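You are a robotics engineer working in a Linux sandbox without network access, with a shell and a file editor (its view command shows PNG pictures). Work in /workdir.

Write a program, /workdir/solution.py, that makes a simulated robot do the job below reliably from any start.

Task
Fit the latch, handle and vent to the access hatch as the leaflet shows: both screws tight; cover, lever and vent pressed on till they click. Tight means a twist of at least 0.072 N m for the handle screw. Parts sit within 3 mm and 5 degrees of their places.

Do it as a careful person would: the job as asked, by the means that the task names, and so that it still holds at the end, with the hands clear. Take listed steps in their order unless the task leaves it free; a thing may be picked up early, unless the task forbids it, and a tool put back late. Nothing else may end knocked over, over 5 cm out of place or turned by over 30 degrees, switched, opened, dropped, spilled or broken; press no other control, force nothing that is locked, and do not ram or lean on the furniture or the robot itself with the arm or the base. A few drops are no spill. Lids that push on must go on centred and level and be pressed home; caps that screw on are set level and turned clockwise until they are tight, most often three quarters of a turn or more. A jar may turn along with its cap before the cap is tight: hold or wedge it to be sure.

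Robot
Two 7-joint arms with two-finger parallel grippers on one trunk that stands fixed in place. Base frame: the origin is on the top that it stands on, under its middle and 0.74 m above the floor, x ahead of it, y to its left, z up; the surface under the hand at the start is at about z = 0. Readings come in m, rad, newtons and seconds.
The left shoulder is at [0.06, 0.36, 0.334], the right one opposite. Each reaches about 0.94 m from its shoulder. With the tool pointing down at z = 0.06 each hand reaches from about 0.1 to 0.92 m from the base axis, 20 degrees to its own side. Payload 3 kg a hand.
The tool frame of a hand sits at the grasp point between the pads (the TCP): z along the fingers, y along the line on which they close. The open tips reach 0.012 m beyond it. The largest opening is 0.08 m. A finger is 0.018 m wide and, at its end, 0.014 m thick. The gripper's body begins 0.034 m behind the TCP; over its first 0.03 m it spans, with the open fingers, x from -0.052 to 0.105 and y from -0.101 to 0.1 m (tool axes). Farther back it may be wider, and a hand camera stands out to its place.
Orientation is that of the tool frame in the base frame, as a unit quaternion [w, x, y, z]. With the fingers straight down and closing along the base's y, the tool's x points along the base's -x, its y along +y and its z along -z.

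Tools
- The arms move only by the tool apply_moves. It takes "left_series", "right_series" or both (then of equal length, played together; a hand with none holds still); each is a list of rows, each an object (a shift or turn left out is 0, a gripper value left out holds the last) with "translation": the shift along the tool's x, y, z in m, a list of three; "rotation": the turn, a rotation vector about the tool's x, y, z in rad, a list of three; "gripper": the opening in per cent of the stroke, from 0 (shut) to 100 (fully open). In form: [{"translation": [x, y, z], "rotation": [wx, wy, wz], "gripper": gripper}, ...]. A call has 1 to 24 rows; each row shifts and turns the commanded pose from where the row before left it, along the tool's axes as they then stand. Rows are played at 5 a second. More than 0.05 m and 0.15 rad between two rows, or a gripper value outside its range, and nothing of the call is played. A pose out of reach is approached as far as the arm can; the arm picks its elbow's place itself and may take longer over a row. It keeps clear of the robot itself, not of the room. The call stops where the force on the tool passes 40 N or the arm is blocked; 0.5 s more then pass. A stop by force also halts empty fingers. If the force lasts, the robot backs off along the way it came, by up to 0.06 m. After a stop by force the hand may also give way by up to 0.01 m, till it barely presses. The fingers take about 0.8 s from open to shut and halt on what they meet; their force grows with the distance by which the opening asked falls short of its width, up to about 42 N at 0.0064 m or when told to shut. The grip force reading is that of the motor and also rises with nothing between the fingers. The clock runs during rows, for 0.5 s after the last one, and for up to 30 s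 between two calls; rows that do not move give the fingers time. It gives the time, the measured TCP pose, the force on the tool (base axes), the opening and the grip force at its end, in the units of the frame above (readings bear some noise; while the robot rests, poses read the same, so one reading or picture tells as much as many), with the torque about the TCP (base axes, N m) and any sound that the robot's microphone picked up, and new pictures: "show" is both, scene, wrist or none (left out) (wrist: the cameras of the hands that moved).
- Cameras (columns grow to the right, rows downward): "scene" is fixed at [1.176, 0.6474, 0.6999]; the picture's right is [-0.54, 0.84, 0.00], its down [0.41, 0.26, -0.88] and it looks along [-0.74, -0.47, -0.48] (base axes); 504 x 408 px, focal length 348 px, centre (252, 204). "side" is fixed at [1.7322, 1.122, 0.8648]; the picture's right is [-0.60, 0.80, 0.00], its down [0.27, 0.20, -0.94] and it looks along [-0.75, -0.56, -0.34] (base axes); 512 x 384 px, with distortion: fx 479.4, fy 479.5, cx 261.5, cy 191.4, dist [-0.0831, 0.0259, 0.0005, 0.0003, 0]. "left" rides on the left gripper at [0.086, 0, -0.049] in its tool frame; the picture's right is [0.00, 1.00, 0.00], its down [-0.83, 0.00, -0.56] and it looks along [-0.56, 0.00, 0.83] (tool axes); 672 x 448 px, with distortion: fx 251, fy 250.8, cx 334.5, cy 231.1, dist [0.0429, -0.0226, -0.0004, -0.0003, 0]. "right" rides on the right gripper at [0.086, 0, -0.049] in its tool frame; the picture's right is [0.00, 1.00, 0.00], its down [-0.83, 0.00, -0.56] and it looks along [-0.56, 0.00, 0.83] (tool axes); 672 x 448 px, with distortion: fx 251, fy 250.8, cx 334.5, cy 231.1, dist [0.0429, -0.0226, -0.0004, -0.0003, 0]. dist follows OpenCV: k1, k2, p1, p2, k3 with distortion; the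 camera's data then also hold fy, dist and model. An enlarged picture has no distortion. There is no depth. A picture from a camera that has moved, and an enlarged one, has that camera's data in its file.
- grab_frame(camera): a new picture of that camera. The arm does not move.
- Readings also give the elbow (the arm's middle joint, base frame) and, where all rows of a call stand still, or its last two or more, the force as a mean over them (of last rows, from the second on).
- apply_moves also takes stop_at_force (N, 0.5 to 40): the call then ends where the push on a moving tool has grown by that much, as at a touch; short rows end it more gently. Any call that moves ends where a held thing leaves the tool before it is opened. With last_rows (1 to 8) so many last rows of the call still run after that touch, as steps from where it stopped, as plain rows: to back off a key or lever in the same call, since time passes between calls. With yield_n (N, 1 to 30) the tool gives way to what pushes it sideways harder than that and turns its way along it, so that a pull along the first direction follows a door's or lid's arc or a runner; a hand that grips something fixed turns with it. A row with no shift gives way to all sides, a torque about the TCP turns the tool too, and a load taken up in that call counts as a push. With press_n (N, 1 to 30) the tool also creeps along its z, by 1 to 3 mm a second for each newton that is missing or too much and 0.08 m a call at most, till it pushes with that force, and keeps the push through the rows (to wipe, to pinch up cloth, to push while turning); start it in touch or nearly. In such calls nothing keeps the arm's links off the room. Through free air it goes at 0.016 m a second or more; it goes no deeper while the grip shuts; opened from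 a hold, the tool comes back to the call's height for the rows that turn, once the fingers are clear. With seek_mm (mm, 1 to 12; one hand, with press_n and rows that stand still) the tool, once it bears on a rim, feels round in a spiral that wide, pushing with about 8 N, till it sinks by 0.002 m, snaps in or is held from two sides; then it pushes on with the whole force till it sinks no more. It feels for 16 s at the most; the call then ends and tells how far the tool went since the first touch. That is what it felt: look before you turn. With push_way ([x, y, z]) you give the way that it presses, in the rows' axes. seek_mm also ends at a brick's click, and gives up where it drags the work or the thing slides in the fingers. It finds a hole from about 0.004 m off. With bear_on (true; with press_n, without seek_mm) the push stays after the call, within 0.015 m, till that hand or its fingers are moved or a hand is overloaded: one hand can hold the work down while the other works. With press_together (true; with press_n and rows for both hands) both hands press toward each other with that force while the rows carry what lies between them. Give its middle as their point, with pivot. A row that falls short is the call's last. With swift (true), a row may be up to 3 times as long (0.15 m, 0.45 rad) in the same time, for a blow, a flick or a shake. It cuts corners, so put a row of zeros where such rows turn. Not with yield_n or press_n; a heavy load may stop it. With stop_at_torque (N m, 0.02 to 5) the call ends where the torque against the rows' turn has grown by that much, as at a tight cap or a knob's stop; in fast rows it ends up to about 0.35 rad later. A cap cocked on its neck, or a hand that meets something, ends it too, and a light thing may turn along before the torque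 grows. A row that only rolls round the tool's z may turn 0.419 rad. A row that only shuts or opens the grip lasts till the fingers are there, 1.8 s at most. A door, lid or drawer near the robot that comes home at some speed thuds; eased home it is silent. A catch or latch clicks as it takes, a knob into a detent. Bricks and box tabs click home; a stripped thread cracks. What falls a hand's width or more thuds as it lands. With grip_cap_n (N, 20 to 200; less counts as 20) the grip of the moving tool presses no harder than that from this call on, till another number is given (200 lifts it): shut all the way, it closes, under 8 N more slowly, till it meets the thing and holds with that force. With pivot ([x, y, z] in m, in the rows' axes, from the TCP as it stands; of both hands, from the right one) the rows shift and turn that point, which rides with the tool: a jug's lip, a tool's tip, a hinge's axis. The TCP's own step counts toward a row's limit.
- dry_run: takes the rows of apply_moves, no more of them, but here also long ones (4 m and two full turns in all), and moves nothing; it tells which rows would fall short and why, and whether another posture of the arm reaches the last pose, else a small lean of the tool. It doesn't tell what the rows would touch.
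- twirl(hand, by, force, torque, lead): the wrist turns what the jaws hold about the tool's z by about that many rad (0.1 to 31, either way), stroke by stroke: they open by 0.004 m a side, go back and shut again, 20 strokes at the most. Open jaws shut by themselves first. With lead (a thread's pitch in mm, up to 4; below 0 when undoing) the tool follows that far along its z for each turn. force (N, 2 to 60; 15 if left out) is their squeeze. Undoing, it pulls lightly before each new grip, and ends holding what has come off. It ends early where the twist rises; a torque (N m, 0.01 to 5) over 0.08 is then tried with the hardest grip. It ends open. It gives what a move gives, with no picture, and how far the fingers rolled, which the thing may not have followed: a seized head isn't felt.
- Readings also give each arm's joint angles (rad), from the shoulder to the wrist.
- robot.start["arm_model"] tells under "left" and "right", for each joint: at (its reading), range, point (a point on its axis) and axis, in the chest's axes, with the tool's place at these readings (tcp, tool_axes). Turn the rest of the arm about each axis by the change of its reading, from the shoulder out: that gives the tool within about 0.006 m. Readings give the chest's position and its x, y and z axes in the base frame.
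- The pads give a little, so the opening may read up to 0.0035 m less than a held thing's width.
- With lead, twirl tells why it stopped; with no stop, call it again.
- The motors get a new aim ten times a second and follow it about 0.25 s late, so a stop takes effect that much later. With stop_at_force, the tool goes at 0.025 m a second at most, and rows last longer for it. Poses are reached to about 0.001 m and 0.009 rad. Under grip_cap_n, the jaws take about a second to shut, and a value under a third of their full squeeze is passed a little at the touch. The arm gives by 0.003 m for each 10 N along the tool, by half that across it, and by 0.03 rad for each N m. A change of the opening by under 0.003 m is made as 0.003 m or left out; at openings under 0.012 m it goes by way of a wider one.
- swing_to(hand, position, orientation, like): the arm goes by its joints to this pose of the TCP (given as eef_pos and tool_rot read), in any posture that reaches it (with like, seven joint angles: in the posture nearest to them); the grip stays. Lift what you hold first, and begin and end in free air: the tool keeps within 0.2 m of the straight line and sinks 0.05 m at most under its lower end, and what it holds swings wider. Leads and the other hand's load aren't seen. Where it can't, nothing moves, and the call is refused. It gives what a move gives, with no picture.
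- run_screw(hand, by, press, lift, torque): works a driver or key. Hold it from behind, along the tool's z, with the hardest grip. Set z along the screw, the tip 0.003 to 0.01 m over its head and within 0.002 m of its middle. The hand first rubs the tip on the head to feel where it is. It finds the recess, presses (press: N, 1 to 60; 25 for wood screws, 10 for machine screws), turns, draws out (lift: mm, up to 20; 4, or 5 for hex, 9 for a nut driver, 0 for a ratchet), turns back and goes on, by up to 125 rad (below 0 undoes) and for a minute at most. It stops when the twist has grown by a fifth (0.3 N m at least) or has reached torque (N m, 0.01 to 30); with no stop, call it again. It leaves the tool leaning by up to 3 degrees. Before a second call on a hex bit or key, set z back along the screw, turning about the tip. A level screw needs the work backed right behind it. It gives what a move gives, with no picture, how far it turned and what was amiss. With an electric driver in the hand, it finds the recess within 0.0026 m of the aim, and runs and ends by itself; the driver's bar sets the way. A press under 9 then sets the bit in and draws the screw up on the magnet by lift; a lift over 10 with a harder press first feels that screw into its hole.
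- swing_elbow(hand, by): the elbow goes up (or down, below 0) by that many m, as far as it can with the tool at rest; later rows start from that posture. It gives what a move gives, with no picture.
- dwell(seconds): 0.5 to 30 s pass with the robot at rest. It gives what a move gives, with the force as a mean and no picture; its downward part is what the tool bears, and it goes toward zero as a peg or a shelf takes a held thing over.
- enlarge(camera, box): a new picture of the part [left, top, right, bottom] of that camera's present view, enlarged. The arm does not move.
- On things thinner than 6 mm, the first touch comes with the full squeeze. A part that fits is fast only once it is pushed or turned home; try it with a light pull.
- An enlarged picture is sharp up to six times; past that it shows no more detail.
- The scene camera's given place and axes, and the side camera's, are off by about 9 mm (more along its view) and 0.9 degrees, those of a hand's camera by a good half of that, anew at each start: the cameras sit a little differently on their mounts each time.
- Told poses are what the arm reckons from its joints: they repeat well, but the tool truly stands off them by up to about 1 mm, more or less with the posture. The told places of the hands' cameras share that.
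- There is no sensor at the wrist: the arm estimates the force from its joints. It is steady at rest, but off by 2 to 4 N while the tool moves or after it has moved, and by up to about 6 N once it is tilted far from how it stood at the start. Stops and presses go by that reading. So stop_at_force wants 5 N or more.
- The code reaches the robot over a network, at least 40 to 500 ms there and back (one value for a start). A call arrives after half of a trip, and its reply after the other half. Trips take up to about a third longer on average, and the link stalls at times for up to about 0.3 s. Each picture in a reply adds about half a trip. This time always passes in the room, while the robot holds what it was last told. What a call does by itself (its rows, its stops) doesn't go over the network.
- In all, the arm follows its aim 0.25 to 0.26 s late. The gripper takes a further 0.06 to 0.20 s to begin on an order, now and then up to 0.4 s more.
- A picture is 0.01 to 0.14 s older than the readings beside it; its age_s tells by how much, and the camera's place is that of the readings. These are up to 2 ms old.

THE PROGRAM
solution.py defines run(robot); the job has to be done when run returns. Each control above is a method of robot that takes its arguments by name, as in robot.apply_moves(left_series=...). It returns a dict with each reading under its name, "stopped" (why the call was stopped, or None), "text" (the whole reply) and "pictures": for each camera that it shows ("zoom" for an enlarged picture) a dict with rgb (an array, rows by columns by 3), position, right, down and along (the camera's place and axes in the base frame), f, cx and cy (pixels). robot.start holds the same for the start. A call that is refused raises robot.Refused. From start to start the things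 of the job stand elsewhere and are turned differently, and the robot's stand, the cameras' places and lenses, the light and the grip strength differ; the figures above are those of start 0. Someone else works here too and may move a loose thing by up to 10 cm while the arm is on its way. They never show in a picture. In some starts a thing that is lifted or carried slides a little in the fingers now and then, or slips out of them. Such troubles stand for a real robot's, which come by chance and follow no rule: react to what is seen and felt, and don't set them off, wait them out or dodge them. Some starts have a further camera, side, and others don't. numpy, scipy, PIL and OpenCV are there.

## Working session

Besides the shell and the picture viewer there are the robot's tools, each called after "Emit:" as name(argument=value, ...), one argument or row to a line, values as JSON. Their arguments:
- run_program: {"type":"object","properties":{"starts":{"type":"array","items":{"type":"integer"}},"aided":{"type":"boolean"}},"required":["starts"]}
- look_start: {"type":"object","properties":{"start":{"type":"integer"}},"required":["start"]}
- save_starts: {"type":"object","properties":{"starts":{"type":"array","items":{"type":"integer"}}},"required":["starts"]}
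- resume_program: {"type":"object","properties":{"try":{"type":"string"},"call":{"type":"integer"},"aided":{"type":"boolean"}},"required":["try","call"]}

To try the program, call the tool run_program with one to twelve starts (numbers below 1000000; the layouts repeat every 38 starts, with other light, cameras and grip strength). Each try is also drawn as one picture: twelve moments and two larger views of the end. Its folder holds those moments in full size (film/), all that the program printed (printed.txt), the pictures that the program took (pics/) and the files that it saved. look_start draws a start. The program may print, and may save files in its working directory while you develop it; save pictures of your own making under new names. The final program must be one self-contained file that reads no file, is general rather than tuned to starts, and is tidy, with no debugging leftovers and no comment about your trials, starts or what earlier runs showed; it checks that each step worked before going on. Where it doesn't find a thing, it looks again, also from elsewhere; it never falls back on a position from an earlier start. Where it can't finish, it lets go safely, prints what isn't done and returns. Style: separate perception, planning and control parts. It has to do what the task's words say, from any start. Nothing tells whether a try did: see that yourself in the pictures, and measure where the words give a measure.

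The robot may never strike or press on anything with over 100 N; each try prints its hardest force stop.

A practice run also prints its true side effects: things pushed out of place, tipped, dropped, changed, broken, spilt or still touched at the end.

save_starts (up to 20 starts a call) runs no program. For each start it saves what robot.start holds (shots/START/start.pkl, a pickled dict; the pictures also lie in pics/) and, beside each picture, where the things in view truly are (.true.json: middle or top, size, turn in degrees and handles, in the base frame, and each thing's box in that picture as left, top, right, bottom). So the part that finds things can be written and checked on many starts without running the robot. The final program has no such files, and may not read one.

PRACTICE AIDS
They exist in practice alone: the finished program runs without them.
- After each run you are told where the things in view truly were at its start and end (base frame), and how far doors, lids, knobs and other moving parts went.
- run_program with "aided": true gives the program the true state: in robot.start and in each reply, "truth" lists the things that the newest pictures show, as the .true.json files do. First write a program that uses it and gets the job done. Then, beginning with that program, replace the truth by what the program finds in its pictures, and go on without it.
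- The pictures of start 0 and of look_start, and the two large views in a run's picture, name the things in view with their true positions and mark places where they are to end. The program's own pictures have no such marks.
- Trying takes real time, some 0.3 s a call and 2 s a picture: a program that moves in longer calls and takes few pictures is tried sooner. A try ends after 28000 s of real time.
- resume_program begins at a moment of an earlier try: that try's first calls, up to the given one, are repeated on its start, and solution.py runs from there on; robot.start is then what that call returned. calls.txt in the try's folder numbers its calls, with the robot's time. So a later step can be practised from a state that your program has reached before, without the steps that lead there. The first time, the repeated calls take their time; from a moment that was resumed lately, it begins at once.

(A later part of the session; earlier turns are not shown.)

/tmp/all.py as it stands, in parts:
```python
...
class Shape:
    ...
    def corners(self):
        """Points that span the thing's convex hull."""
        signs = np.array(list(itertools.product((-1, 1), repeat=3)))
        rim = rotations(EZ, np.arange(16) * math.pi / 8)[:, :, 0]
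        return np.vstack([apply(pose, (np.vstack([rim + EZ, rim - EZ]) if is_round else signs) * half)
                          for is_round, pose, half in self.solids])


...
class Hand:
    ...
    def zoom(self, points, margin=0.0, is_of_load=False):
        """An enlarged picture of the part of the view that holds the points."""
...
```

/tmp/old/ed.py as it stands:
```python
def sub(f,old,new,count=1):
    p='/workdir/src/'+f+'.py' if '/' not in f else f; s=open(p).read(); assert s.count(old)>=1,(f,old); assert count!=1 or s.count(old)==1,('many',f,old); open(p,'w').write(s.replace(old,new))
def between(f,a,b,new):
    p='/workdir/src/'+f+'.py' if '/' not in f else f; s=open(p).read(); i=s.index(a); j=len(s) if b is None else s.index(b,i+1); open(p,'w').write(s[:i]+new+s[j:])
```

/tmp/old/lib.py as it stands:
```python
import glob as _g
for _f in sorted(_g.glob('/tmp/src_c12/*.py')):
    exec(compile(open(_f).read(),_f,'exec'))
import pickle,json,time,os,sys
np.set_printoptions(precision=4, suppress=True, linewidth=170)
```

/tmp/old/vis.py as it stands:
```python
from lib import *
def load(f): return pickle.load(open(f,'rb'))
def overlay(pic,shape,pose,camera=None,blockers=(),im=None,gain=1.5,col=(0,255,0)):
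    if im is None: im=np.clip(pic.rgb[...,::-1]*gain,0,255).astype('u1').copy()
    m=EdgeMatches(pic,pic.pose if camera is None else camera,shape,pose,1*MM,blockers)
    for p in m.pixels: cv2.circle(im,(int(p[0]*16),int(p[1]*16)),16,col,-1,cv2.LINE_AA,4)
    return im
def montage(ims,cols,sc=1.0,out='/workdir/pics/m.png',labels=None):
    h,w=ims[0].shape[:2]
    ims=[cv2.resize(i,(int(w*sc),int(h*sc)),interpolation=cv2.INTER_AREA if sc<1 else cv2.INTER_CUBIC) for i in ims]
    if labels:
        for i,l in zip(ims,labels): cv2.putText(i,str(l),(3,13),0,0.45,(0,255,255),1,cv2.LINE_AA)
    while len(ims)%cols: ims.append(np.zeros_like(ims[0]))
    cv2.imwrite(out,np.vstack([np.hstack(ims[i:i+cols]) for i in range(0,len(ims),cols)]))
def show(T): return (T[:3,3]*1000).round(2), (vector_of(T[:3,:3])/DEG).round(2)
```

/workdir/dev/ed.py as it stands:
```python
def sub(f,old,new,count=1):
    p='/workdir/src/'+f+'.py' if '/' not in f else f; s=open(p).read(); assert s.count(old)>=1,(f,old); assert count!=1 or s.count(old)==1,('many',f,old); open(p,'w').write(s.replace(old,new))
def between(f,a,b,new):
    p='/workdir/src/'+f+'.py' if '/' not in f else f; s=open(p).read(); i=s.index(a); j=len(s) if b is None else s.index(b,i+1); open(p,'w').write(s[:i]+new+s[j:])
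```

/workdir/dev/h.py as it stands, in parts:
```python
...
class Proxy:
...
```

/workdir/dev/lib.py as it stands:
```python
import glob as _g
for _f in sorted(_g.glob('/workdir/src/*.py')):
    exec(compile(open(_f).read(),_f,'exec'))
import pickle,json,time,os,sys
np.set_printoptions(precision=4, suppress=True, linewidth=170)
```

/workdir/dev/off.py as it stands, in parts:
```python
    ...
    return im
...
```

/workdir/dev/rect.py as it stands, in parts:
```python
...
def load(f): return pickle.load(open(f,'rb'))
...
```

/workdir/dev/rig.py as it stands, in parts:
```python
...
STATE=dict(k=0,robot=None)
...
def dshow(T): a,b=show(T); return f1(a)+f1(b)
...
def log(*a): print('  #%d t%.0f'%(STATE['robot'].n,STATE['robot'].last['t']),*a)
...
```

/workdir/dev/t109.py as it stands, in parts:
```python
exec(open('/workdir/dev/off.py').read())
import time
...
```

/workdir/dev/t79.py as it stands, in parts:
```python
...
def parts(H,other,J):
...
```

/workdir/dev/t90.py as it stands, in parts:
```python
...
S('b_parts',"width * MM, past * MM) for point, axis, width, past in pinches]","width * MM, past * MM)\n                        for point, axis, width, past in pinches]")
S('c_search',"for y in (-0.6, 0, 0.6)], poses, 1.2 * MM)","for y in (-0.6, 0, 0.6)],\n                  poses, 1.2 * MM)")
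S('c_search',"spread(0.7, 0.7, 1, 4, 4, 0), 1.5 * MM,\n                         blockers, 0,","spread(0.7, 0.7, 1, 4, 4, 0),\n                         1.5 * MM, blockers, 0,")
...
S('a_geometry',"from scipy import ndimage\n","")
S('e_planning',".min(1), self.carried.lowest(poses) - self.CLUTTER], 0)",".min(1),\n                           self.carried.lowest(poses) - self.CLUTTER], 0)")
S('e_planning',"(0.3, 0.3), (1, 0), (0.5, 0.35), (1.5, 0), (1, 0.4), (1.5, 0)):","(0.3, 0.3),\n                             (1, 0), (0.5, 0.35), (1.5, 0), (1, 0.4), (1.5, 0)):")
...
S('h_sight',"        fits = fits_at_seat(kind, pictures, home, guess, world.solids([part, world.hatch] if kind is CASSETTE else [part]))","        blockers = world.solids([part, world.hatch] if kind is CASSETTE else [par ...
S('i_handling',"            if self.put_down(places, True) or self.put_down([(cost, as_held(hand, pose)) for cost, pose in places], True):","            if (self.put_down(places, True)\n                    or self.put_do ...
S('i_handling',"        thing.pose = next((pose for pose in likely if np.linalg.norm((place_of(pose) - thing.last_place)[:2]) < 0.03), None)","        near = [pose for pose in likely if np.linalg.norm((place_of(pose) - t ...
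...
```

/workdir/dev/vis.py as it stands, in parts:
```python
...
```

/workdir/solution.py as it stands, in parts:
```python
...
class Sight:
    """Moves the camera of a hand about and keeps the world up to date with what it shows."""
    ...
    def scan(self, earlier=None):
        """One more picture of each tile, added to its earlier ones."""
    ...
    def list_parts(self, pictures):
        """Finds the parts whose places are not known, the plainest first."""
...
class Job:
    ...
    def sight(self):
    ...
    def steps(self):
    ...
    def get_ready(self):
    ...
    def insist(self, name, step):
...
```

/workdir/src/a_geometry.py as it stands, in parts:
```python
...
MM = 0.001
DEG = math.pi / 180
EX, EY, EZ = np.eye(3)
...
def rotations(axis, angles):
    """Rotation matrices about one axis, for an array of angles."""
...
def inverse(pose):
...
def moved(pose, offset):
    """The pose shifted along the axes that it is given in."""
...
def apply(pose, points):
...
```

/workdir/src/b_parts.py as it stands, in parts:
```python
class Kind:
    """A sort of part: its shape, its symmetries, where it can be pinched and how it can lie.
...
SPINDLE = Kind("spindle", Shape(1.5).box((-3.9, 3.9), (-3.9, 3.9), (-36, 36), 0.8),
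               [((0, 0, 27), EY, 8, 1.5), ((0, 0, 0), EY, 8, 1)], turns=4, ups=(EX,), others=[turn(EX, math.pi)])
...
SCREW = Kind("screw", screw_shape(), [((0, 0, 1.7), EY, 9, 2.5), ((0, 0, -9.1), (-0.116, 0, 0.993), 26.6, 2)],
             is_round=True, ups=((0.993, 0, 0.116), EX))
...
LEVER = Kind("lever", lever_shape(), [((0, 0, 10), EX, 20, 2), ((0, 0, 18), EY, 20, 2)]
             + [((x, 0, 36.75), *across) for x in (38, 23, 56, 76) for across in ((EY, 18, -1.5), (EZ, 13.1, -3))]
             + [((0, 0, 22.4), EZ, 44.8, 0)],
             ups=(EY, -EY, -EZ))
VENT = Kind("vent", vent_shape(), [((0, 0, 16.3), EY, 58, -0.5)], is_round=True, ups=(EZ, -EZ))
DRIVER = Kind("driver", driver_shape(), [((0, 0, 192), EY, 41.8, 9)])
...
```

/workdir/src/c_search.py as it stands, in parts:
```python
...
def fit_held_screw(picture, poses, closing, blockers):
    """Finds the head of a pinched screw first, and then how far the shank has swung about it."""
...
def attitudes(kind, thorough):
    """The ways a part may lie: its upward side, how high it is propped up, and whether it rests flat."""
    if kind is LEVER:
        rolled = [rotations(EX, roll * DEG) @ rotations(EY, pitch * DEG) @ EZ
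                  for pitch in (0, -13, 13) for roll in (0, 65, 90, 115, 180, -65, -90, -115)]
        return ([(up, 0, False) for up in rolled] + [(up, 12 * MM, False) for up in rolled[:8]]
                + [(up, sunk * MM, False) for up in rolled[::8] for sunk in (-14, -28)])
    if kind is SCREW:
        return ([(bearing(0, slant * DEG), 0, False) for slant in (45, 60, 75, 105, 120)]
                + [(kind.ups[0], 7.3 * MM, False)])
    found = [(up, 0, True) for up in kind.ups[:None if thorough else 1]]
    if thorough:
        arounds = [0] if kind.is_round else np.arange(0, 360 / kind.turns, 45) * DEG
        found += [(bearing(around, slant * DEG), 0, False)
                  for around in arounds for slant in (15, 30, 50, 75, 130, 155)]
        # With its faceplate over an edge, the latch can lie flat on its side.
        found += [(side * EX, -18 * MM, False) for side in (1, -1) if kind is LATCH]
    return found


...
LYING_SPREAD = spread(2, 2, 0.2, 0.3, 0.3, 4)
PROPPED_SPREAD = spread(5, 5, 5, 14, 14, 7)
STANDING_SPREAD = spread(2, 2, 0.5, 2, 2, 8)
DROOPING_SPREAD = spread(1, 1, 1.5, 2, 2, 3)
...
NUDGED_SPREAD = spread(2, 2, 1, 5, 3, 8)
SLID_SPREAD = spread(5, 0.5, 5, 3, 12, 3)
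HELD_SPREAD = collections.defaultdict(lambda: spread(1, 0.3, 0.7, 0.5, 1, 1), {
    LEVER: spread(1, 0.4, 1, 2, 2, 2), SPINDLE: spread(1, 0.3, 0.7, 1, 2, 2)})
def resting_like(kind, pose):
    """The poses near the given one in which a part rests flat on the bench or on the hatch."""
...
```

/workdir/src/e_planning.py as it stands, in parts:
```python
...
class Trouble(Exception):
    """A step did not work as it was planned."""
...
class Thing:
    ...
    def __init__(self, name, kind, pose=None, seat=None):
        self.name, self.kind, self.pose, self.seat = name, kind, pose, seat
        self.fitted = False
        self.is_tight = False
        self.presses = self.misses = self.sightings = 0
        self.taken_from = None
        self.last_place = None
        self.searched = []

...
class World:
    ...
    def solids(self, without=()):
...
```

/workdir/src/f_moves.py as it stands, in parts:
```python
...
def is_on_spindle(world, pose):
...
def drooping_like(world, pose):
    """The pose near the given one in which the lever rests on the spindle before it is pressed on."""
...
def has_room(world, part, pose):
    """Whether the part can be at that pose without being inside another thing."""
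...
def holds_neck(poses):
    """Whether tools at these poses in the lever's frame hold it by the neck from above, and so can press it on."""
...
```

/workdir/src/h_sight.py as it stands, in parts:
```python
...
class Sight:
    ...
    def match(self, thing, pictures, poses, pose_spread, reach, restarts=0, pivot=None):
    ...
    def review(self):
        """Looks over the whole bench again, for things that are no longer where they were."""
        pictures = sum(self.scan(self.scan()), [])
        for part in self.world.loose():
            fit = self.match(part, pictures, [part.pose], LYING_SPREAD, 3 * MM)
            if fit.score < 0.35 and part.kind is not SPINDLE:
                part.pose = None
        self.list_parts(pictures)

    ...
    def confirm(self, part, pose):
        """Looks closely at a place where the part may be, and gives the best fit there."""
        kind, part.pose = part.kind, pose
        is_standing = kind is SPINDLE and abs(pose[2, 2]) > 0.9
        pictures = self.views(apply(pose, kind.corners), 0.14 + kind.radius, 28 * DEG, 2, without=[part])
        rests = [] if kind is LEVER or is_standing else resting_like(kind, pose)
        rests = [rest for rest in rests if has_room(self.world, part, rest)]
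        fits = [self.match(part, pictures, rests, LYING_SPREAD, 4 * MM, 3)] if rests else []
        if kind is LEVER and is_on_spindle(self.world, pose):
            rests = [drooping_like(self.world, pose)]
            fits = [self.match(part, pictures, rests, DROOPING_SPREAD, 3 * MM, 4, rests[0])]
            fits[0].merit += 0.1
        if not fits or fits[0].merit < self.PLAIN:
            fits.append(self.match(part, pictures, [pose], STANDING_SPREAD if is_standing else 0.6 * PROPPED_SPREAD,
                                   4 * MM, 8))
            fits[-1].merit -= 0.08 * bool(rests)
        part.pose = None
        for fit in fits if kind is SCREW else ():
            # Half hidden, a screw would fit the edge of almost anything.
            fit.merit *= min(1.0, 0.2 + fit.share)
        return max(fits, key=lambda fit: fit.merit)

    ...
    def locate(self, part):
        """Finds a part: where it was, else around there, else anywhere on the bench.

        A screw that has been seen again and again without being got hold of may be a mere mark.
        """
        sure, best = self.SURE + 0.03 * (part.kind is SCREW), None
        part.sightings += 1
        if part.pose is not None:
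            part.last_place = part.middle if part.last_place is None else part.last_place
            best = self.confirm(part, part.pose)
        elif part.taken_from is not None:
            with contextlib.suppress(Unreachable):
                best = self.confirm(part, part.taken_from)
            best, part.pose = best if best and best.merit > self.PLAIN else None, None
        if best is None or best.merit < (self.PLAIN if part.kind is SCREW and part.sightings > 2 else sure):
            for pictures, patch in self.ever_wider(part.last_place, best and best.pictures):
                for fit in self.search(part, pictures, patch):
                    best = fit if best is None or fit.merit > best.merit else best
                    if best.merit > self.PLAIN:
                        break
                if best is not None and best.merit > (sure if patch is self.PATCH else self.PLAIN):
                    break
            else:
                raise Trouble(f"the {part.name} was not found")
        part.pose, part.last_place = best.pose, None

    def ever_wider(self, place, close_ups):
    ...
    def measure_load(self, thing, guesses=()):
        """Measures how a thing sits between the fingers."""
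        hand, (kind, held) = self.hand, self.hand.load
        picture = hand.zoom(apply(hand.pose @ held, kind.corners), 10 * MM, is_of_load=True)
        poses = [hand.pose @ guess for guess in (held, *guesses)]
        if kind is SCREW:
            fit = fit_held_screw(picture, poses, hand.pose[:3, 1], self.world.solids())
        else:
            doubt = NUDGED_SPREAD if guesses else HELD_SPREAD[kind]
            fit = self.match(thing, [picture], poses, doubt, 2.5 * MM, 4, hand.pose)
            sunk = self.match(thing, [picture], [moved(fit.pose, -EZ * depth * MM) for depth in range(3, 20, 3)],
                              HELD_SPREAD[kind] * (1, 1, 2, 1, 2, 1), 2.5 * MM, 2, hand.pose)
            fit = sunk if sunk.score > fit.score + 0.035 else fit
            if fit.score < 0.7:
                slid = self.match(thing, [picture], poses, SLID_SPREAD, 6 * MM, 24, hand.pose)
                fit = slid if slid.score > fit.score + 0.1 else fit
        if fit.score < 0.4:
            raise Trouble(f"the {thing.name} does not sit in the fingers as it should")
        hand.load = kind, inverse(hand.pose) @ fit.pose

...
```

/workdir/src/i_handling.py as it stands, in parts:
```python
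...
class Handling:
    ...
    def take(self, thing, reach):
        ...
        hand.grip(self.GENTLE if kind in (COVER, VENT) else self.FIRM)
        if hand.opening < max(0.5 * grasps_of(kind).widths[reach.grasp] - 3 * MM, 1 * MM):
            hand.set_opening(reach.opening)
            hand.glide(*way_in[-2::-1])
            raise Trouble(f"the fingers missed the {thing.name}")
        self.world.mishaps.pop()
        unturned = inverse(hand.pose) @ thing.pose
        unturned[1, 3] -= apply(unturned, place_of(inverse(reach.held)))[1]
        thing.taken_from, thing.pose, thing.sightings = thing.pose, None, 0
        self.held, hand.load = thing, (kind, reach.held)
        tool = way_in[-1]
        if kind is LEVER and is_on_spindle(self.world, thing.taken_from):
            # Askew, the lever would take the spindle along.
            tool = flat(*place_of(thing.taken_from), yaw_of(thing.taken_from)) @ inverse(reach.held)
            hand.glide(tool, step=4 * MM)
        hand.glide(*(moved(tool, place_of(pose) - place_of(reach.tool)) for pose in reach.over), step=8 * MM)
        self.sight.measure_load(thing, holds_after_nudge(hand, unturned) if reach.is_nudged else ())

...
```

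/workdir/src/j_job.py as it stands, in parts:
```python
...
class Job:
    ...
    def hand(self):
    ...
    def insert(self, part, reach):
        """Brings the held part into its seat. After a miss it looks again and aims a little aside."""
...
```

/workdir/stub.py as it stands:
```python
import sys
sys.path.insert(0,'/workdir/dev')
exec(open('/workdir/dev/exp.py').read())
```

```bash
cd /workdir && cat > /tmp/e1.py <<'E'
import sys; sys.path.insert(0,'/workdir/dev')
from ed import *
sub('c_search','''        rolled = [rotations(EX, roll * DEG) @ rotations(EY, pitch * DEG) @ EZ
                  for pitch in (0, -13, 13) for roll in (0, 65, 90, 115, 180, -65, -90, -115)]
''','''        pitches = (-24, 24, -35, 35) if thorough else (0, -13, 13)
        rolled = [rotations(EX, roll * DEG) @ rotations(EY, pitch * DEG) @ EZ
                  for pitch in pitches for roll in (0, 65, 90, 115, 180, -65, -90, -115)]
''')
sub('e_planning','self.presses = self.misses = self.sightings = 0','self.presses = self.misses = self.sightings = self.vain_searches = 0')
sub('i_handling','''        thing.taken_from, thing.pose, thing.sightings = thing.pose, None, 0
''','''        thing.taken_from, thing.pose = thing.pose, None
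        thing.sightings = thing.vain_searches = 0
''')
sub('h_sight','''        A screw that has been seen again and again without being got hold of may be a mere mark.
        """
        sure, best = self.SURE + 0.03 * (part.kind is SCREW), None
''','''        A screw that has been seen again and again without being got hold of may be a mere mark.
        After searches in vain, a fainter likeness is worth a try.
        """
        sure, best = self.SURE + 0.03 * (part.kind is SCREW) - 0.03 * min(part.vain_searches, 4), None
''')
sub('h_sight','''            else:
                raise Trouble(f"the {part.name} was not found")
''','''            else:
                part.vain_searches += 1
                raise Trouble(f"the {part.name} was not found")
''')
between('h_sight','        kind, part.pose = part.kind, pose\n','        part.pose = None\n        for fit in fits if','''        kind, part.pose = part.kind, pose
        is_standing = kind is SPINDLE and abs(pose[2, 2]) > 0.9
        look = functools.partial(self.views, apply(pose, kind.corners), 0.14 + kind.radius, 28 * DEG, 2, without=[part])
        pictures = look()
        rests = [] if kind is LEVER or is_standing else resting_like(kind, pose)
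        rests = [rest for rest in rests if has_room(self.world, part, rest)]
        fits = [self.match(part, pictures, rests, LYING_SPREAD, 4 * MM, 3)] if rests else []
        if kind is LEVER and is_on_spindle(self.world, pose):
            drooping = drooping_like(self.world, pose)
            fits = [self.match(part, pictures, [drooping], DROOPING_SPREAD, 3 * MM, 4, drooping)]
            fits[0].merit += 0.1
            if fits[0].merit < self.PLAIN:
                # It may hang askew, and only more pictures tell how.
                pictures, pose, fits = pictures + look(pictures), fits[0].pose, []
        if not fits or fits[0].merit < self.PLAIN:
            fits.append(self.match(part, pictures, [pose], STANDING_SPREAD if is_standing else 0.6 * PROPPED_SPREAD,
                                   4 * MM, 8))
            fits[-1].merit -= 0.08 * bool(rests)
''')
between('h_sight','        picture = hand.zoom(apply(hand.pose @ held, kind.corners), 10 * MM, is_of_load=True)\n','        if fit.score < 0.4:\n            raise Trouble(f"the {thing.name} does not sit','''        shown = [kind.corners] + [LEVER_NECK] * bool(kind is LEVER and holds_neck(inverse(held)))
        pictures = [hand.zoom(apply(hand.pose @ held, points), 10 * MM, is_of_load=True) for points in shown]
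        poses = [hand.pose @ guess for guess in (held, *guesses)]
        if kind is SCREW:
            fit = fit_held_screw(pictures[0], poses, hand.pose[:3, 1], self.world.solids())
        else:
            doubt = NUDGED_SPREAD if guesses else HELD_SPREAD[kind]
            fit = self.match(thing, pictures, poses, doubt, 2.5 * MM, 4, hand.pose)
            sunk = self.match(thing, pictures, [moved(fit.pose, -EZ * depth * MM) for depth in range(3, 20, 3)],
                              HELD_SPREAD[kind] * (1, 1, 2, 1, 2, 1), 2.5 * MM, 2, hand.pose)
            fit = sunk if sunk.score > fit.score + 0.035 else fit
            if fit.score < 0.7:
                slid = self.match(thing, pictures, poses, SLID_SPREAD, 6 * MM, 24, hand.pose)
                fit = slid if slid.score > fit.score + 0.1 else fit
''')
sub('b_parts','VENT = Kind("vent"','LEVER_NECK = LEVER.corners[LEVER.corners[:, 0] < 11 * MM]\nVENT = Kind("vent"')
E
python /tmp/e1.py && python dev/t109.py | tail -n +2; cat dev/exp.py | head -60; ls dev/*.py | tr '\n' ' '
```

```text
close False 1.5s
    0.33 pos [27.5  0.3 42.8] ypr [ -0.1   7.4 177.1]
    0.33 pos [ 10.4  -5.  -13.3] ypr [-0.2 14.6 -5.4]
    0.33 pos [107.9  -2.9 -40.4] ypr [179.  -15.2   0.8]
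close True 1.7s
    0.56 pos [11.4 -0.3  2.1] ypr [-0.8 23.4 -0.7]
    0.49 pos [123.2  34.4   2.2] ypr [ 179.1  -23.2 -101.4]
    0.47 pos [29.3 36.  42.3] ypr [ -1.   23.2 101.3]
around False 2.0s
    0.43 pos [106.6   4.6 -35.8] ypr [178.7 -21.4 -10.1]
    0.38 pos [122.4 -36.4 -11.2] ypr [177.6 -17.5  66.5]
    0.37 pos [112.2   5.9 -39.4] ypr [176.1 -15.2 -11.1]
around True 2.3s
    0.61 pos [11.5  0.3  1.8] ypr [-0.9 23.4  0.2]
    0.54 pos [104.1   2.1 -38.8] ypr [179.1 -24.3  -5.2]
    0.50 pos [ 24.4 -36.5  37.2] ypr [ -1.   23.6 -91.5]
scan False 2.5s
    0.60 pos [126.7 -36.4 -15. ] ypr [179.4 -23.8  67.5]
    0.59 pos [122.4 -37.1 -10.8] ypr [179.3 -23.4  68. ]
    0.53 pos [105.9   7.4 -39.2] ypr [178.8 -23.1 -13. ]
scan True 2.6s
    0.61 pos [11.6  0.7  1.9] ypr [-0.8 23.4  0.1]
    0.53 pos [136.6  35.7   0.6] ypr [-177.6  -29.3 -112.8]
    0.52 pos [105.6   8.  -39.4] ypr [179.1 -24.  -13.8]
(744, 746) 0.57 0.57 pos [11.4  0.4  1.9] ypr [-0.9 23.4  0.1]
(754, 757) 0.61 0.61 pos [11.2  0.2  1.7] ypr [-1.2 23.7  0. ]
(759, 761) 0.60 0.60 pos [10.3  1.4  0.8] ypr [-1.2 23.4 -0. ]
(746, 754) 0.65 0.65 pos [11.5  0.2  1.9] ypr [-1.  23.4 -0.1]
from rig import *
def run(robot): go(robot)
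dev/base.py dev/collect.py dev/data.py dev/dims.py dev/e1.py dev/e2.py dev/e3.py dev/e4.py dev/e5.py dev/ed.py dev/exp.py dev/exp_a.py dev/h.py dev/lay.py dev/lg.py dev/lib.py dev/mm.py dev/off.py dev/rect.py dev/rig.py dev/t1.py dev/t10.py dev/t100.py dev/t101.py dev/t102.py dev/t103.py dev/t104.py dev/t105.py dev/t106.py dev/t107.py dev/t108.py dev/t109.py dev/t11.py dev/t12.py dev/t13.py dev/t14.py dev/t15.py dev/t16.py dev/t17.py dev/t18.py dev/t19.py dev/t2.py dev/t20.py dev/t21.py dev/t22.py dev/t23.py dev/t24.py dev/t25.py dev/t26.py dev/t27.py dev/t28.py dev/t29.py dev/t3.py dev/t30.py dev/t31.py dev/t32.py dev/t33.py dev/t34.py dev/t35.py dev/t36.py dev/t37.py dev/t38.py dev/t39.py dev/t4.py dev/t40.py dev/t41.py dev/t42.py dev/t43.py dev/t44.py dev/t45.py dev/t46.py dev/t47.py dev/t48.py dev/t49.py dev/t5.py dev/t50.py dev/t51.py dev/t6.py dev/t60.py dev/t61.py dev/t62.py dev/t63.py dev/t64.py dev/t65.py dev/t66.py dev/t67.py dev/t7.py dev/t70.py dev/t71.py dev/t72.py dev/t73.py dev/t74.py dev/t75.py dev/t76.py dev/t77.py dev/t78.py dev/t79.py dev/t8.py dev/t80.py dev/t81.py dev/t82.py dev/t83.py dev/t84.py dev/t9.py dev/t90.py dev/t91.py dev/t92.py dev/t93.py dev/t94.py dev/t95.py dev/t96.py dev/t97.py dev/t98.py dev/t99.py dev/vis.py dev/x.py 
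```

```bash
cd /workdir && cat dev/rig.py
```

```text
# dev harness around the real job: logging, overlays, checkpoints
import lib
from h import *
STATE=dict(k=0,robot=None)
def f1(v): return '['+' '.join('%.1f'%x for x in v)+']'
def dshow(T): a,b=show(T); return f1(a)+f1(b)
import builtins
def both(*a,**k):
    with open('log.txt','a') as o: builtins.print(*a,file=o)
    if a[0].startswith(('Trouble','GAVE','END','Not done','Done')): builtins.print(*(str(x)[:110].replace('Trouble while trying to ','T ') for x in a))
import h
lib.print=h.print=print=both
def log(*a): print('  #%d t%.0f'%(STATE['robot'].n,STATE['robot'].last['t']),*a)
_bf=lib.best_fit
def bf(pictures,shape,poses,sp,reach,blockers,restarts=0,pivot=None,worth="merit"):
    f=_bf(pictures,shape,poses,sp,reach,blockers,restarts,pivot,worth); fr=sys._getframe(1); who=fr.f_code.co_name
    if who=='match': who=fr.f_back.f_code.co_name
    if who=='best_of': who='measure_load'
    if who=='fits_at_seat': who='inspect'
    if who!='search_part':
        name=[k.name for k in vars(lib).values() if isinstance(k,Kind) and k.shape is shape]; name=name[0] if name else 'hole' if shape is SCREW_HOLE else 'plate'; STATE['k']+=1
        mid=apply(poses[0],shape.corners().mean(0)); P=frame(mid,pivot[:3,:3] if who=='measure_load' else None)
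        log(f"{STATE['k']} {who} {name} s{f.score:.2f} sh{f.share:.2f} d",dshow(inverse(P)@f.pose@inverse(poses[0])@P))
        os.makedirs('my',exist_ok=True); ps=f.pictures[-2:]
        cv2.imwrite(f"my/{STATE['k']:03d}_{who}_{name}.jpg",np.hstack([overlay(p,shape,f.pose,f.camera(f.pictures.index(p)),blockers,gain=1.3) for p in ps]))
    return f
lib.best_fit=bf
def wrap_method(cls,name,before=None,after=None):
    f=getattr(cls,name)
    def g(self,*a,**k):
        if before: before(self,*a,**k)
        r=f(self,*a,**k)
        if after: after(self,r,*a,**k)
        return r
    setattr(cls,name,g)
lean=lambda T:np.arccos(min(1,-T[2,2]))/DEG
wrap_method(Handling,'take',lambda s,t,r:log('TAKE',t.name,'lean %.0f'%lean(r.tool),'open %.0f'%(r.opening/MM),'nudged'*r.is_nudged,'tcp',f1(place_of(inverse(r.held))/MM)),lambda s,_,t,r:log('gap %.1f'%(s.hand.opening/MM)))
wrap_method(Handling,'let_go',lambda s,*a:log('LETGO',s.held.name,'lean %.0f'%lean(s.hand.pose),'F',f1(s.hand.force),'at',dshow(inverse(s.world.hatch.pose)@s.hand.pose@s.hand.load[1])))
wrap_method(Handling,'drag_hatch',lambda s,g:log('DRAG',dshow(inverse(s.world.bench)@s.world.hatch.pose),'->',dshow(inverse(s.world.bench)@g)))
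wrap_method(Handling,'make_way',lambda s,p,at_seat:log('MAKEWAY',p.name,at_seat))
wrap_method(Handling,'rest',lambda s:log('REST',s.hand.side,s.held and s.held.name))
wrap_method(Sight,'calibrate',None,lambda s,*a:log('CALIB',s.hand.side,dshow(s.hand.mount)))
wrap_method(Handling,'park',lambda s,p,k:log('PARK',p.name))
wrap_method(Sight,'survey',None,lambda s,_:log('SURVEY',s.hand.side,'mount',dshow(s.hand.mount),'missing',[p.name for p in s.world.parts if p.pose is None]))
def rd(s,r,reply):
    if STATE['robot'] is None: return
    e=' | '.join(l for l in extra(reply).split(' | ') if l and not l.startswith(('stopped','the call','Enlarged','stops so far'))) if 'text' in reply else ''
    if reply.get('stopped') or e and reply is not s.robot.start: log('REPLY',(reply.get('stopped') or '').replace('stopped in ','').replace('the force on the tool changed by as much','touch')[:60],e[:330],'z %.1f'%(s.pose[2,3]/MM),'F',f1(s.force))
wrap_method(Hand,'read',None,rd)
import traceback
def traced(f):
    def g(*a,**k):
        try: return f(*a,**k)
        except Trouble: raise
        except Exception as e:
            if 'Refused' not in type(e).__name__: print('Trouble BUG',traceback.format_exc()[-100:]); print('TRACE',traceback.format_exc())
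            raise
    return g
for nm in ('get_ready','fit','tighten_screws','recover','withdraw'): setattr(Job,nm,traced(getattr(Job,nm)))
_si=lib.Slid.__init__
def si(s,*a): log('SLID',*a); _si(s,*a)
lib.Slid.__init__=si
def go(robot,ck=None,upto=None,patch=None):
    robot=Proxy(robot); t0=time.time()
    if ck: job,first,STATE['k']=restore(ck,robot)
    else: job,first=Job(robot),0
    STATE['robot']=robot
    if patch: patch(job)
    for i,(name,step) in list(enumerate(job.steps()))[first:upto]:
        print('STEP',i,name,'real %.0f'%(time.time()-t0))
        if not job.insist(name,step): print('GAVE UP',name); break
        checkpoint(str(i+1),robot,(job,i+1,STATE['k']))
    job.insist('get clear',job.withdraw)
    print('END real %.0f'%(time.time()-t0),'calls',robot.n,'t',robot.last['t'])
    return job
```

```bash
cd /workdir && cat dev/lib.py; cat > dev/exp.py <<'E'
from rig import *
def run(robot):
    robot=Proxy(robot); STATE['robot']=robot
    job=Job(robot); w=job.world
    hatch,_=np.load('/tmp/h421.npy')
    # state of the earlier try, taken over for this experiment
    Sight.list_parts_real=Sight.list_parts; Sight.list_parts=lambda s,p:None
    job.get_ready(); Sight.list_parts=Sight.list_parts_real
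    for p in w.parts[:7]:
        p.pose=w.hatch.pose@p.seat.home; p.fitted=True; p.taken_from=p.pose
    lever=w.parts[7]; lever.taken_from=w.hatch.pose@lever.seat.home; lever.pose=lever.taken_from.copy()
    job.sight.list_parts(sum(job.sight.scan(job.sight.scan()),[]))
    log('hatch',dshow(w.hatch.pose),'vent',w.parts[8].pose is not None)
    for name,step in job.steps()[-2:]:
        print('STEP',name)
        if not job.insist(name,step): print('GAVE UP',name); break
    job.insist('get clear',job.withdraw); print('END')
E
cp stub.py solution.py
```

```text
import glob as _g
for _f in sorted(_g.glob('/workdir/src/*.py')):
    exec(compile(open(_f).read(),_f,'exec'))
import pickle,json,time,os,sys
np.set_printoptions(precision=4, suppress=True, linewidth=170)
```

Emit:
resume_program(
  try="048_start421",
  call=684,
)

```text
start 421: the program crashed; ended at 1371 s after 0 calls; force stops 0; side effects: none; picture: runs/049_start421/film.png
truly, at the start (base frame, m): access hatch middle [0.467, 0.084, 0.029], turned 9.0 degrees; tubular latch middle [0.556, 0.259, 0.009], turned -98.0 degrees; square spindle middle [0.211, 0.212, 0.04], turned 180.0 degrees; spring cassette middle [0.437, 0.301, 0.005], turned -27.0 degrees; inner rose plate middle [0.679, 0.074, 0.005], turned -158.0 degrees; handle screw middle [0.37, 0.275, 0.003], turned -154.0 degrees; rose cover middle [0.732, 0.298, 0.008], turned -153.0 degrees; lever handle middle [0.255, 0.245, 0.022], turned -91.0 degrees; round vent middle [0.713, 0.189, 0.011], turned 6.0 degrees; access hatch leaflet middle [0.479, -0.12, 0.203], turned -179.0 degrees; electric cross screwdriver middle [0.243, 0.091, 0.159], turned 180.0 degrees; heating manifold leaflet middle [0.472, -0.331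, 0.203], turned 0.0 degrees; trim sleeve middle [0.88, 0.07, 0.021], turned 180.0 degrees
truly, at the end (base frame, m): access hatch middle [0.536, 0.183, 0.029], turned 22.0 degrees; tubular latch middle [0.62, 0.142, 0.031], turned 22.0 degrees; square spindle middle [0.611, 0.166, 0.054], turned -159.0 degrees; spring cassette middle [0.611, 0.166, 0.045], turned -39.0 degrees; inner rose plate middle [0.609, 0.167, 0.056], turned -158.0 degrees; handle screw middle [0.628, 0.174, 0.052], turned -138.0 degrees; rose cover middle [0.61, 0.167, 0.062], turned -158.0 degrees; lever handle middle [0.581, 0.227, 0.072], turned 28.0 degrees; round vent middle [0.713, 0.189, 0.011], turned 6.0 degrees; access hatch leaflet middle [0.479, -0.12, 0.203], turned -179.0 degrees; flow knob middle [0.88, 0.16, 0.013], turned 180.0 degrees; knob insert middle [0.88, 0.24, 0.008], turned 180.0 degrees; trim sleeve middle [0.88, 0.07, 0.021], turned 180.0 degrees; electric cross screwdriver middle [0.241, 0.09, 0.159], turned -179.0 degrees; heating manifold leaflet middle [0.472, -0.331, 0.203], turned 0.0 degrees; retaining nut middle [0.955, 0.125, 0.007], turned 180.0 degrees
Traceback (most recent call last):
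  File "<string>", line 4, in run
  File "/workdir/src/j_job.py", line 28, in __init__
    self.pair = [Handling(Hand(robot, side, self.world)) for side in ("right", "left")]
                          ~~~~^^^^^^^^^^^^^^^^^^^^^^^^^
  File "/workdir/src/g_control.py", line 18, in __init__
    self.lens = self.picture_of(robot.start["pictures"][side])
                                ~~~~~~~~~~~~~~~~~~~~~~~^^^^^^
KeyError: 'right'
```

```bash
cd /workdir && grep -n "class Proxy" -A32 dev/h.py; python - <<'E'
import sys; sys.path.insert(0,'/workdir/dev')
from ed import *
sub('/workdir/dev/exp.py','''    robot=Proxy(robot); STATE['robot']=robot
''','''    first=pickle.load(open(sorted(__import__('glob').glob('/workdir/shots/*/start.pkl'))[0],'rb'))
    for side in ('left','right'): robot.start['pictures'][side]=robot.grab_frame(camera=side)['pictures'][side]
    print('keys',list(robot.start))
    robot=Proxy(robot); STATE['robot']=robot
''')
E
```

```text
3:class Proxy:
4-    def __init__(s,robot,n0=0,verbose=False):
5-        s._r=robot; s.start=robot.start; s.Refused=robot.Refused; s.n=n0; s.truth={}; s.verbose=verbose; s.last=robot.start; s.note(robot.start)
6-    def note(s,r):
7-        for t in r.get('truth') or []:
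8-            k=t['name']
9-            if k=='handle screw': continue
10-            s.truth[k]=t
11-        sc=[t for t in r.get('truth') or [] if t['name']=='handle screw']
12-        if sc: s.truth['screws']=sc
13-    def __getattr__(s,name):
14-        if name.startswith('_'): raise AttributeError(name)
15-        f=getattr(s._r,name)
16-        def call(**k):
17-            try: r=f(**k)
18-            except s.Refused as e:
19-                h=k.get('hand','left'); print('REFUSED',name,{a:np.round(b,3).tolist() if not isinstance(b,str) and a[-6:]!='series' else '' for a,b in k.items()},'from',s.last.get(h+'_joint angles'),s.last.get(h+'_eef_pos'),e); raise
20-            s.n+=1; s.note(r)
21-            with open('log.pkl','ab') as o: pickle.dump((s.n,name,k,{a:b for a,b in r.items() if a!='pictures'}),o)
22-            if 't' in r: s.last=r
23-            if s.verbose and name not in('enlarge',): print('   #',s.n,name,r.get('t'),r.get('stopped') or '',extra(r))
24-            return r
25-        return call
26-import re
27-def extra(r):
28-    L=[l for l in r['text'].split('\n') if not re.match(r'(t:|left_|right_|left joints|right joints|chest|head|truth|stopped)',l.strip()) and l.strip()]
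29-    return ' | '.join(L)[:400]
30-NAMES=dict(hatch='access hatch',latch='tubular latch',spindle='square spindle',cassette='spring cassette',plate='inner rose plate',cover='rose cover',lever='lever handle',vent='round vent',driver='electric cross screwdriver')
31-def tpose(n,t):
32-    c=t['centre']; y=t['yaw']*DEG
33-    if n=='hatch': return flat(c[0],c[1],0,y+np.pi)@shift(y=.0045)
34-    if n=='latch': return flat(c[0],c[1],0,y+np.pi)@shift(y=-.026)
35-    if n=='spindle': return flat(*c,y)
```

Emit:
resume_program(
  try="048_start421",
  call=684,
)

```text
start 421: the program ran to its end; ended at 1828 s after 267 calls; force stops 0; side effects: none; picture: runs/050_start421/film.png
truly, at the start (base frame, m): access hatch middle [0.467, 0.084, 0.029], turned 9.0 degrees; tubular latch middle [0.556, 0.259, 0.009], turned -98.0 degrees; square spindle middle [0.211, 0.212, 0.04], turned 180.0 degrees; spring cassette middle [0.437, 0.301, 0.005], turned -27.0 degrees; inner rose plate middle [0.679, 0.074, 0.005], turned -158.0 degrees; handle screw middle [0.37, 0.275, 0.003], turned -154.0 degrees; rose cover middle [0.732, 0.298, 0.008], turned -153.0 degrees; lever handle middle [0.255, 0.245, 0.022], turned -91.0 degrees; round vent middle [0.713, 0.189, 0.011], turned 6.0 degrees; access hatch leaflet middle [0.479, -0.12, 0.203], turned -179.0 degrees; electric cross screwdriver middle [0.243, 0.091, 0.159], turned 180.0 degrees; heating manifold leaflet middle [0.472, -0.331, 0.203], turned 0.0 degrees; trim sleeve middle [0.88, 0.07, 0.021], turned 180.0 degrees
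truly, at the end (base frame, m): access hatch middle [0.536, 0.183, 0.029], turned 22.0 degrees; rose cover middle [0.61, 0.167, 0.062], turned -158.0 degrees; lever handle middle [0.59, 0.214, 0.091], turned 23.0 degrees; round vent middle [0.472, 0.177, 0.053], turned -9.0 degrees; electric cross screwdriver middle [0.241, 0.09, 0.159], turned -179.0 degrees; access hatch leaflet middle [0.479, -0.12, 0.203], turned -179.0 degrees; flow knob middle [0.88, 0.16, 0.013], turned 180.0 degrees; trim sleeve middle [0.88, 0.07, 0.021], turned 180.0 degrees; heating manifold leaflet middle [0.472, -0.331, 0.203], turned 0.0 degrees; knob insert middle [0.88, 0.24, 0.008], turned 180.0 degrees
truly, parts that move: way bar (green end pushed in: it drives in; red: o slides from -5 (shut) to 5 (open) mm: 5 at the start, 5 to 5 on the way, 5 at the end; electric cross screwdriver shaft turns from 0 (shut) to 360 (open) degrees: -4582.5 at the start, -4582.5 to -4582.5 on the way, -4582.5 at the end
END
```

```bash
cd /workdir; cut -c1-150 runs/050_start421/log.txt | awk '/STEP/{p=1} p' | head -120
```

```text
STEP fit the lever
  #73 t1487 1 refit_hatch cover s0.71 sh0.70 d [-0.2 0.2 -0.0][-0.0 0.0 -0.1]
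  #73 t1487 2 inspect lever s0.08 sh1.00 d [-1.0 -0.4 2.2][1.7 1.5 -1.8]
  #73 t1487 3 inspect lever s0.13 sh1.00 d [-4.9 0.2 3.8][5.6 -4.0 -2.2]
  #77 t1493 4 confirm lever s0.08 sh1.00 d [-0.5 0.5 -0.9][-0.8 -0.2 0.9]
  #83 t1506 5 confirm lever s0.08 sh0.97 d [-4.5 -0.8 -3.2][2.6 5.0 -2.1]
  #93 t1525 6 confirm lever s0.64 sh1.00 d [-0.4 0.2 -0.4][0.0 0.1 -0.4]
  #97 t1530 7 confirm lever s0.55 sh0.98 d [-1.1 -0.6 -1.5][-1.6 0.8 -0.3]
  #101 t1537 8 confirm lever s0.41 sh1.00 d [-0.4 0.5 2.5][0.6 -0.5 0.1]
  #105 t1546 9 confirm lever s0.31 sh1.00 d [2.3 -0.1 -0.3][-1.3 -7.2 1.1]
  #109 t1553 10 locate_hatch hatch s0.80 sh0.76 d [0.2 -0.1 0.0][-0.0 0.0 0.0]
  #140 t1621 11 confirm lever s0.64 sh1.00 d [0.2 -0.6 0.0][-1.1 -0.6 0.1]
  #140 t1621 TAKE lever lean 45 open 28  tcp [0.0 -3.8 6.2]
  #142 t1644 12 glance lever s0.71 sh0.90 d [-0.2 -0.2 0.0][0.0 0.0 -0.2]
  #147 t1652 13 measure_load lever s0.72 sh0.79 d [-1.2 -0.2 0.1][0.1 -0.2 0.2]
  #147 t1652 14 measure_load lever s0.71 sh0.79 d [1.6 0.1 -1.7][-0.1 0.1 -0.2]
  #147 t1652 gap 17.2
  #151 t1659 15 measure_load lever s0.75 sh0.79 d [-0.3 0.0 0.2][-0.1 -0.0 0.1]
  #151 t1659 16 measure_load lever s0.52 sh1.00 d [9.7 0.7 12.1][-1.6 -0.5 -2.0]
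  #153 t1663 LETGO lever lean 45 F [0.2 -0.1 2.1] at [-75.8 -66.5 66.1][-90.0 0.2 0.1]
  #160 t1674 17 confirm lever s0.67 sh1.00 d [-0.4 1.0 -2.3][1.1 0.4 1.0]
  #160 t1674 TAKE lever lean 31 open 28  tcp [0.0 -7.6 14.4]
  #162 t1679 18 glance lever s0.69 sh0.75 d [0.2 -0.7 0.1][0.0 0.0 0.0]
  #167 t1686 19 measure_load lever s0.73 sh0.66 d [-2.3 -0.2 -0.9][-0.0 0.2 0.8]
  #167 t1686 20 measure_load lever s0.73 sh0.66 d [1.0 0.1 -2.3][0.1 -0.4 0.3]
  #167 t1686 gap 16.9
  #170 t1692 21 measure_load lever s0.71 sh0.66 d [-0.3 0.0 0.1][0.0 -0.4 0.1]
  #170 t1692 22 measure_load lever s0.62 sh0.67 d [-0.6 -0.1 -1.8][-0.3 -1.6 -1.2]
  #171 t1692 23 refit_hatch cover s0.75 sh0.94 d [0.6 -0.2 -0.0][-0.0 0.0 0.1]
  #173 t1694 24 measure_load lever s0.72 sh0.66 d [0.1 -0.0 -0.0][-0.0 -0.0 0.0]
  #173 t1694 25 measure_load lever s0.71 sh0.66 d [-2.2 -0.0 -1.7][-0.1 0.3 -0.2]
  #174 t1694 26 refit_hatch cover s0.79 sh1.00 d [-1.0 -0.8 -0.0][-0.0 0.0 0.1]
  #176 t1697 REPLY row 4 (left hand): touch as was asked; the commanded pose no  z 102.1 F [1.3 -0.3 1.0]
  #178 t1700 LETGO lever lean 60 F [1.8 -0.4 0.0] at [-61.4 37.3 75.2][0.0 -0.1 -90.1]
  #185 t1713 27 confirm lever s0.34 sh1.00 d [0.9 3.6 0.8][-2.5 -0.2 -1.2]
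  #189 t1720 28 confirm lever s0.62 sh1.00 d [0.1 4.1 4.1][-2.7 -5.0 -0.1]
  #189 t1720 TAKE lever lean 13 open 28  tcp [0.0 0.0 21.0]
  #191 t1723 29 glance lever s0.72 sh0.99 d [-0.3 0.5 -0.1][-0.0 -0.0 -0.1]
  #198 t1734 30 measure_load lever s0.82 sh0.51 d [0.5 -0.1 0.7][0.1 -0.5 1.2]
  #198 t1734 31 measure_load lever s0.58 sh0.48 d [2.8 -0.0 -4.5][-0.6 -7.8 -2.7]
  #198 t1734 gap 20.0
  #201 t1737 32 measure_load lever s0.81 sh0.52 d [-0.2 0.0 0.1][0.0 0.2 0.0]
  #201 t1737 33 measure_load lever s0.59 sh0.49 d [2.9 -0.0 -4.6][-0.7 -8.0 -3.4]
  #202 t1737 34 refit_hatch cover s0.65 sh0.97 d [0.8 1.3 -0.0][-0.0 -0.0 -0.1]
  #205 t1739 35 measure_load lever s0.78 sh0.52 d [0.0 -0.1 0.1][-0.0 0.1 -0.0]
  #205 t1739 36 measure_load lever s0.56 sh0.49 d [2.8 -0.1 -4.5][-0.8 -7.8 -3.1]
  #206 t1739 37 refit_hatch cover s0.66 sh0.88 d [-0.1 0.3 -0.0][-0.0 -0.0 -0.1]
  #208 t1743 REPLY row 5 (left hand): touch as was asked; the commanded pose no  z 111.4 F [0.3 -0.2 0.9]
  #210 t1745 REPLY row 3 (left hand): touch as was asked; the commanded pose no  z 111.4 F [0.3 0.6 0.7]
  #213 t1746 38 measure_load lever s0.78 sh0.52 d [0.1 0.1 -0.0][-0.0 0.0 0.0]
  #213 t1746 39 measure_load lever s0.58 sh0.49 d [2.9 -0.1 -4.5][-0.7 -7.9 -3.0]
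  #214 t1746 40 refit_hatch cover s0.68 sh0.88 d [-0.4 -0.1 -0.0][-0.0 -0.0 -0.0]
  #220 t1759 REPLY row 12 (left hand): touch as was asked; the commanded pose n heard: snap z 90.5 F [0.7 -0.2 1.8]
  #221 t1760 LETGO lever lean 0 F [2.0 -0.4 1.3] at [-62.3 37.7 68.7][-0.3 -0.0 -89.9]
  #229 t1771 41 refit_hatch cover s0.61 sh0.77 d [0.2 -0.3 -0.0][0.0 -0.0 0.1]
  #229 t1771 42 inspect lever s0.68 sh1.00 d [0.0 0.1 -1.1][0.3 -0.4 1.1]
  #229 t1771 43 inspect lever s0.68 sh1.00 d [0.1 -0.5 0.3][0.0 -0.3 1.1]
STEP fit the vent
  #233 t1778 44 confirm vent s0.94 sh1.00 d [0.7 -0.3 -0.1][0.1 0.3 0.2]
  #233 t1778 TAKE vent lean 0 open 66  tcp [0.0 0.0 24.1]
  #235 t1782 45 glance vent s0.94 sh1.00 d [-0.7 0.1 -0.3][-0.0 -0.0 0.0]
  #240 t1792 46 measure_load vent s0.90 sh0.95 d [-0.8 -0.1 -0.1][-0.0 -0.2 -0.0]
  #240 t1792 47 measure_load vent s0.44 sh0.95 d [-0.5 0.1 -0.2][0.1 4.1 -0.0]
  #240 t1792 gap 56.2
  #243 t1797 48 measure_load vent s0.90 sh0.95 d [0.1 0.0 -0.1][-0.1 0.1 -0.0]
  #243 t1797 49 measure_load vent s0.48 sh0.95 d [-0.5 0.1 -1.4][0.1 2.2 -0.0]
  #244 t1797 50 refit_hatch hatch s0.95 sh0.08 d [-0.4 -0.2 -0.0][0.0 -0.0 0.4]
  #246 t1799 51 measure_load vent s0.91 sh0.95 d [0.1 -0.0 -0.1][-0.0 -0.0 0.0]
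  #246 t1799 52 measure_load vent s0.47 sh0.95 d [-0.5 0.1 -1.3][0.0 2.4 -0.0]
  #247 t1799 53 refit_hatch hatch s0.98 sh0.06 d [0.4 0.4 -0.0][0.0 -0.0 0.2]
  #249 t1802 REPLY row 4 (left hand): touch as was asked; the commanded pose no  z 76.0 F [0.9 1.6 0.6]
  #251 t1804 LETGO vent lean 0 F [0.8 0.1 0.6] at [62.3 -21.5 46.0][0.1 0.1 150.3]
  #257 t1817 REPLY row 9 (left hand): touch as was asked; the commanded pose no  z 76.4 F [0.6 0.4 0.2]
  #258 t1820 REPLY row 12 (left hand): touch as was asked; the commanded pose n heard: snap z 75.1 F [0.3 0.5 1.4]
  #265 t1828 54 refit_hatch hatch s0.96 sh0.17 d [0.2 -0.6 -0.0][-0.0 0.0 -0.5]
  #265 t1828 55 inspect vent s0.94 sh0.92 d [-0.6 0.2 -1.0][-0.0 0.0 0.5]
END
```

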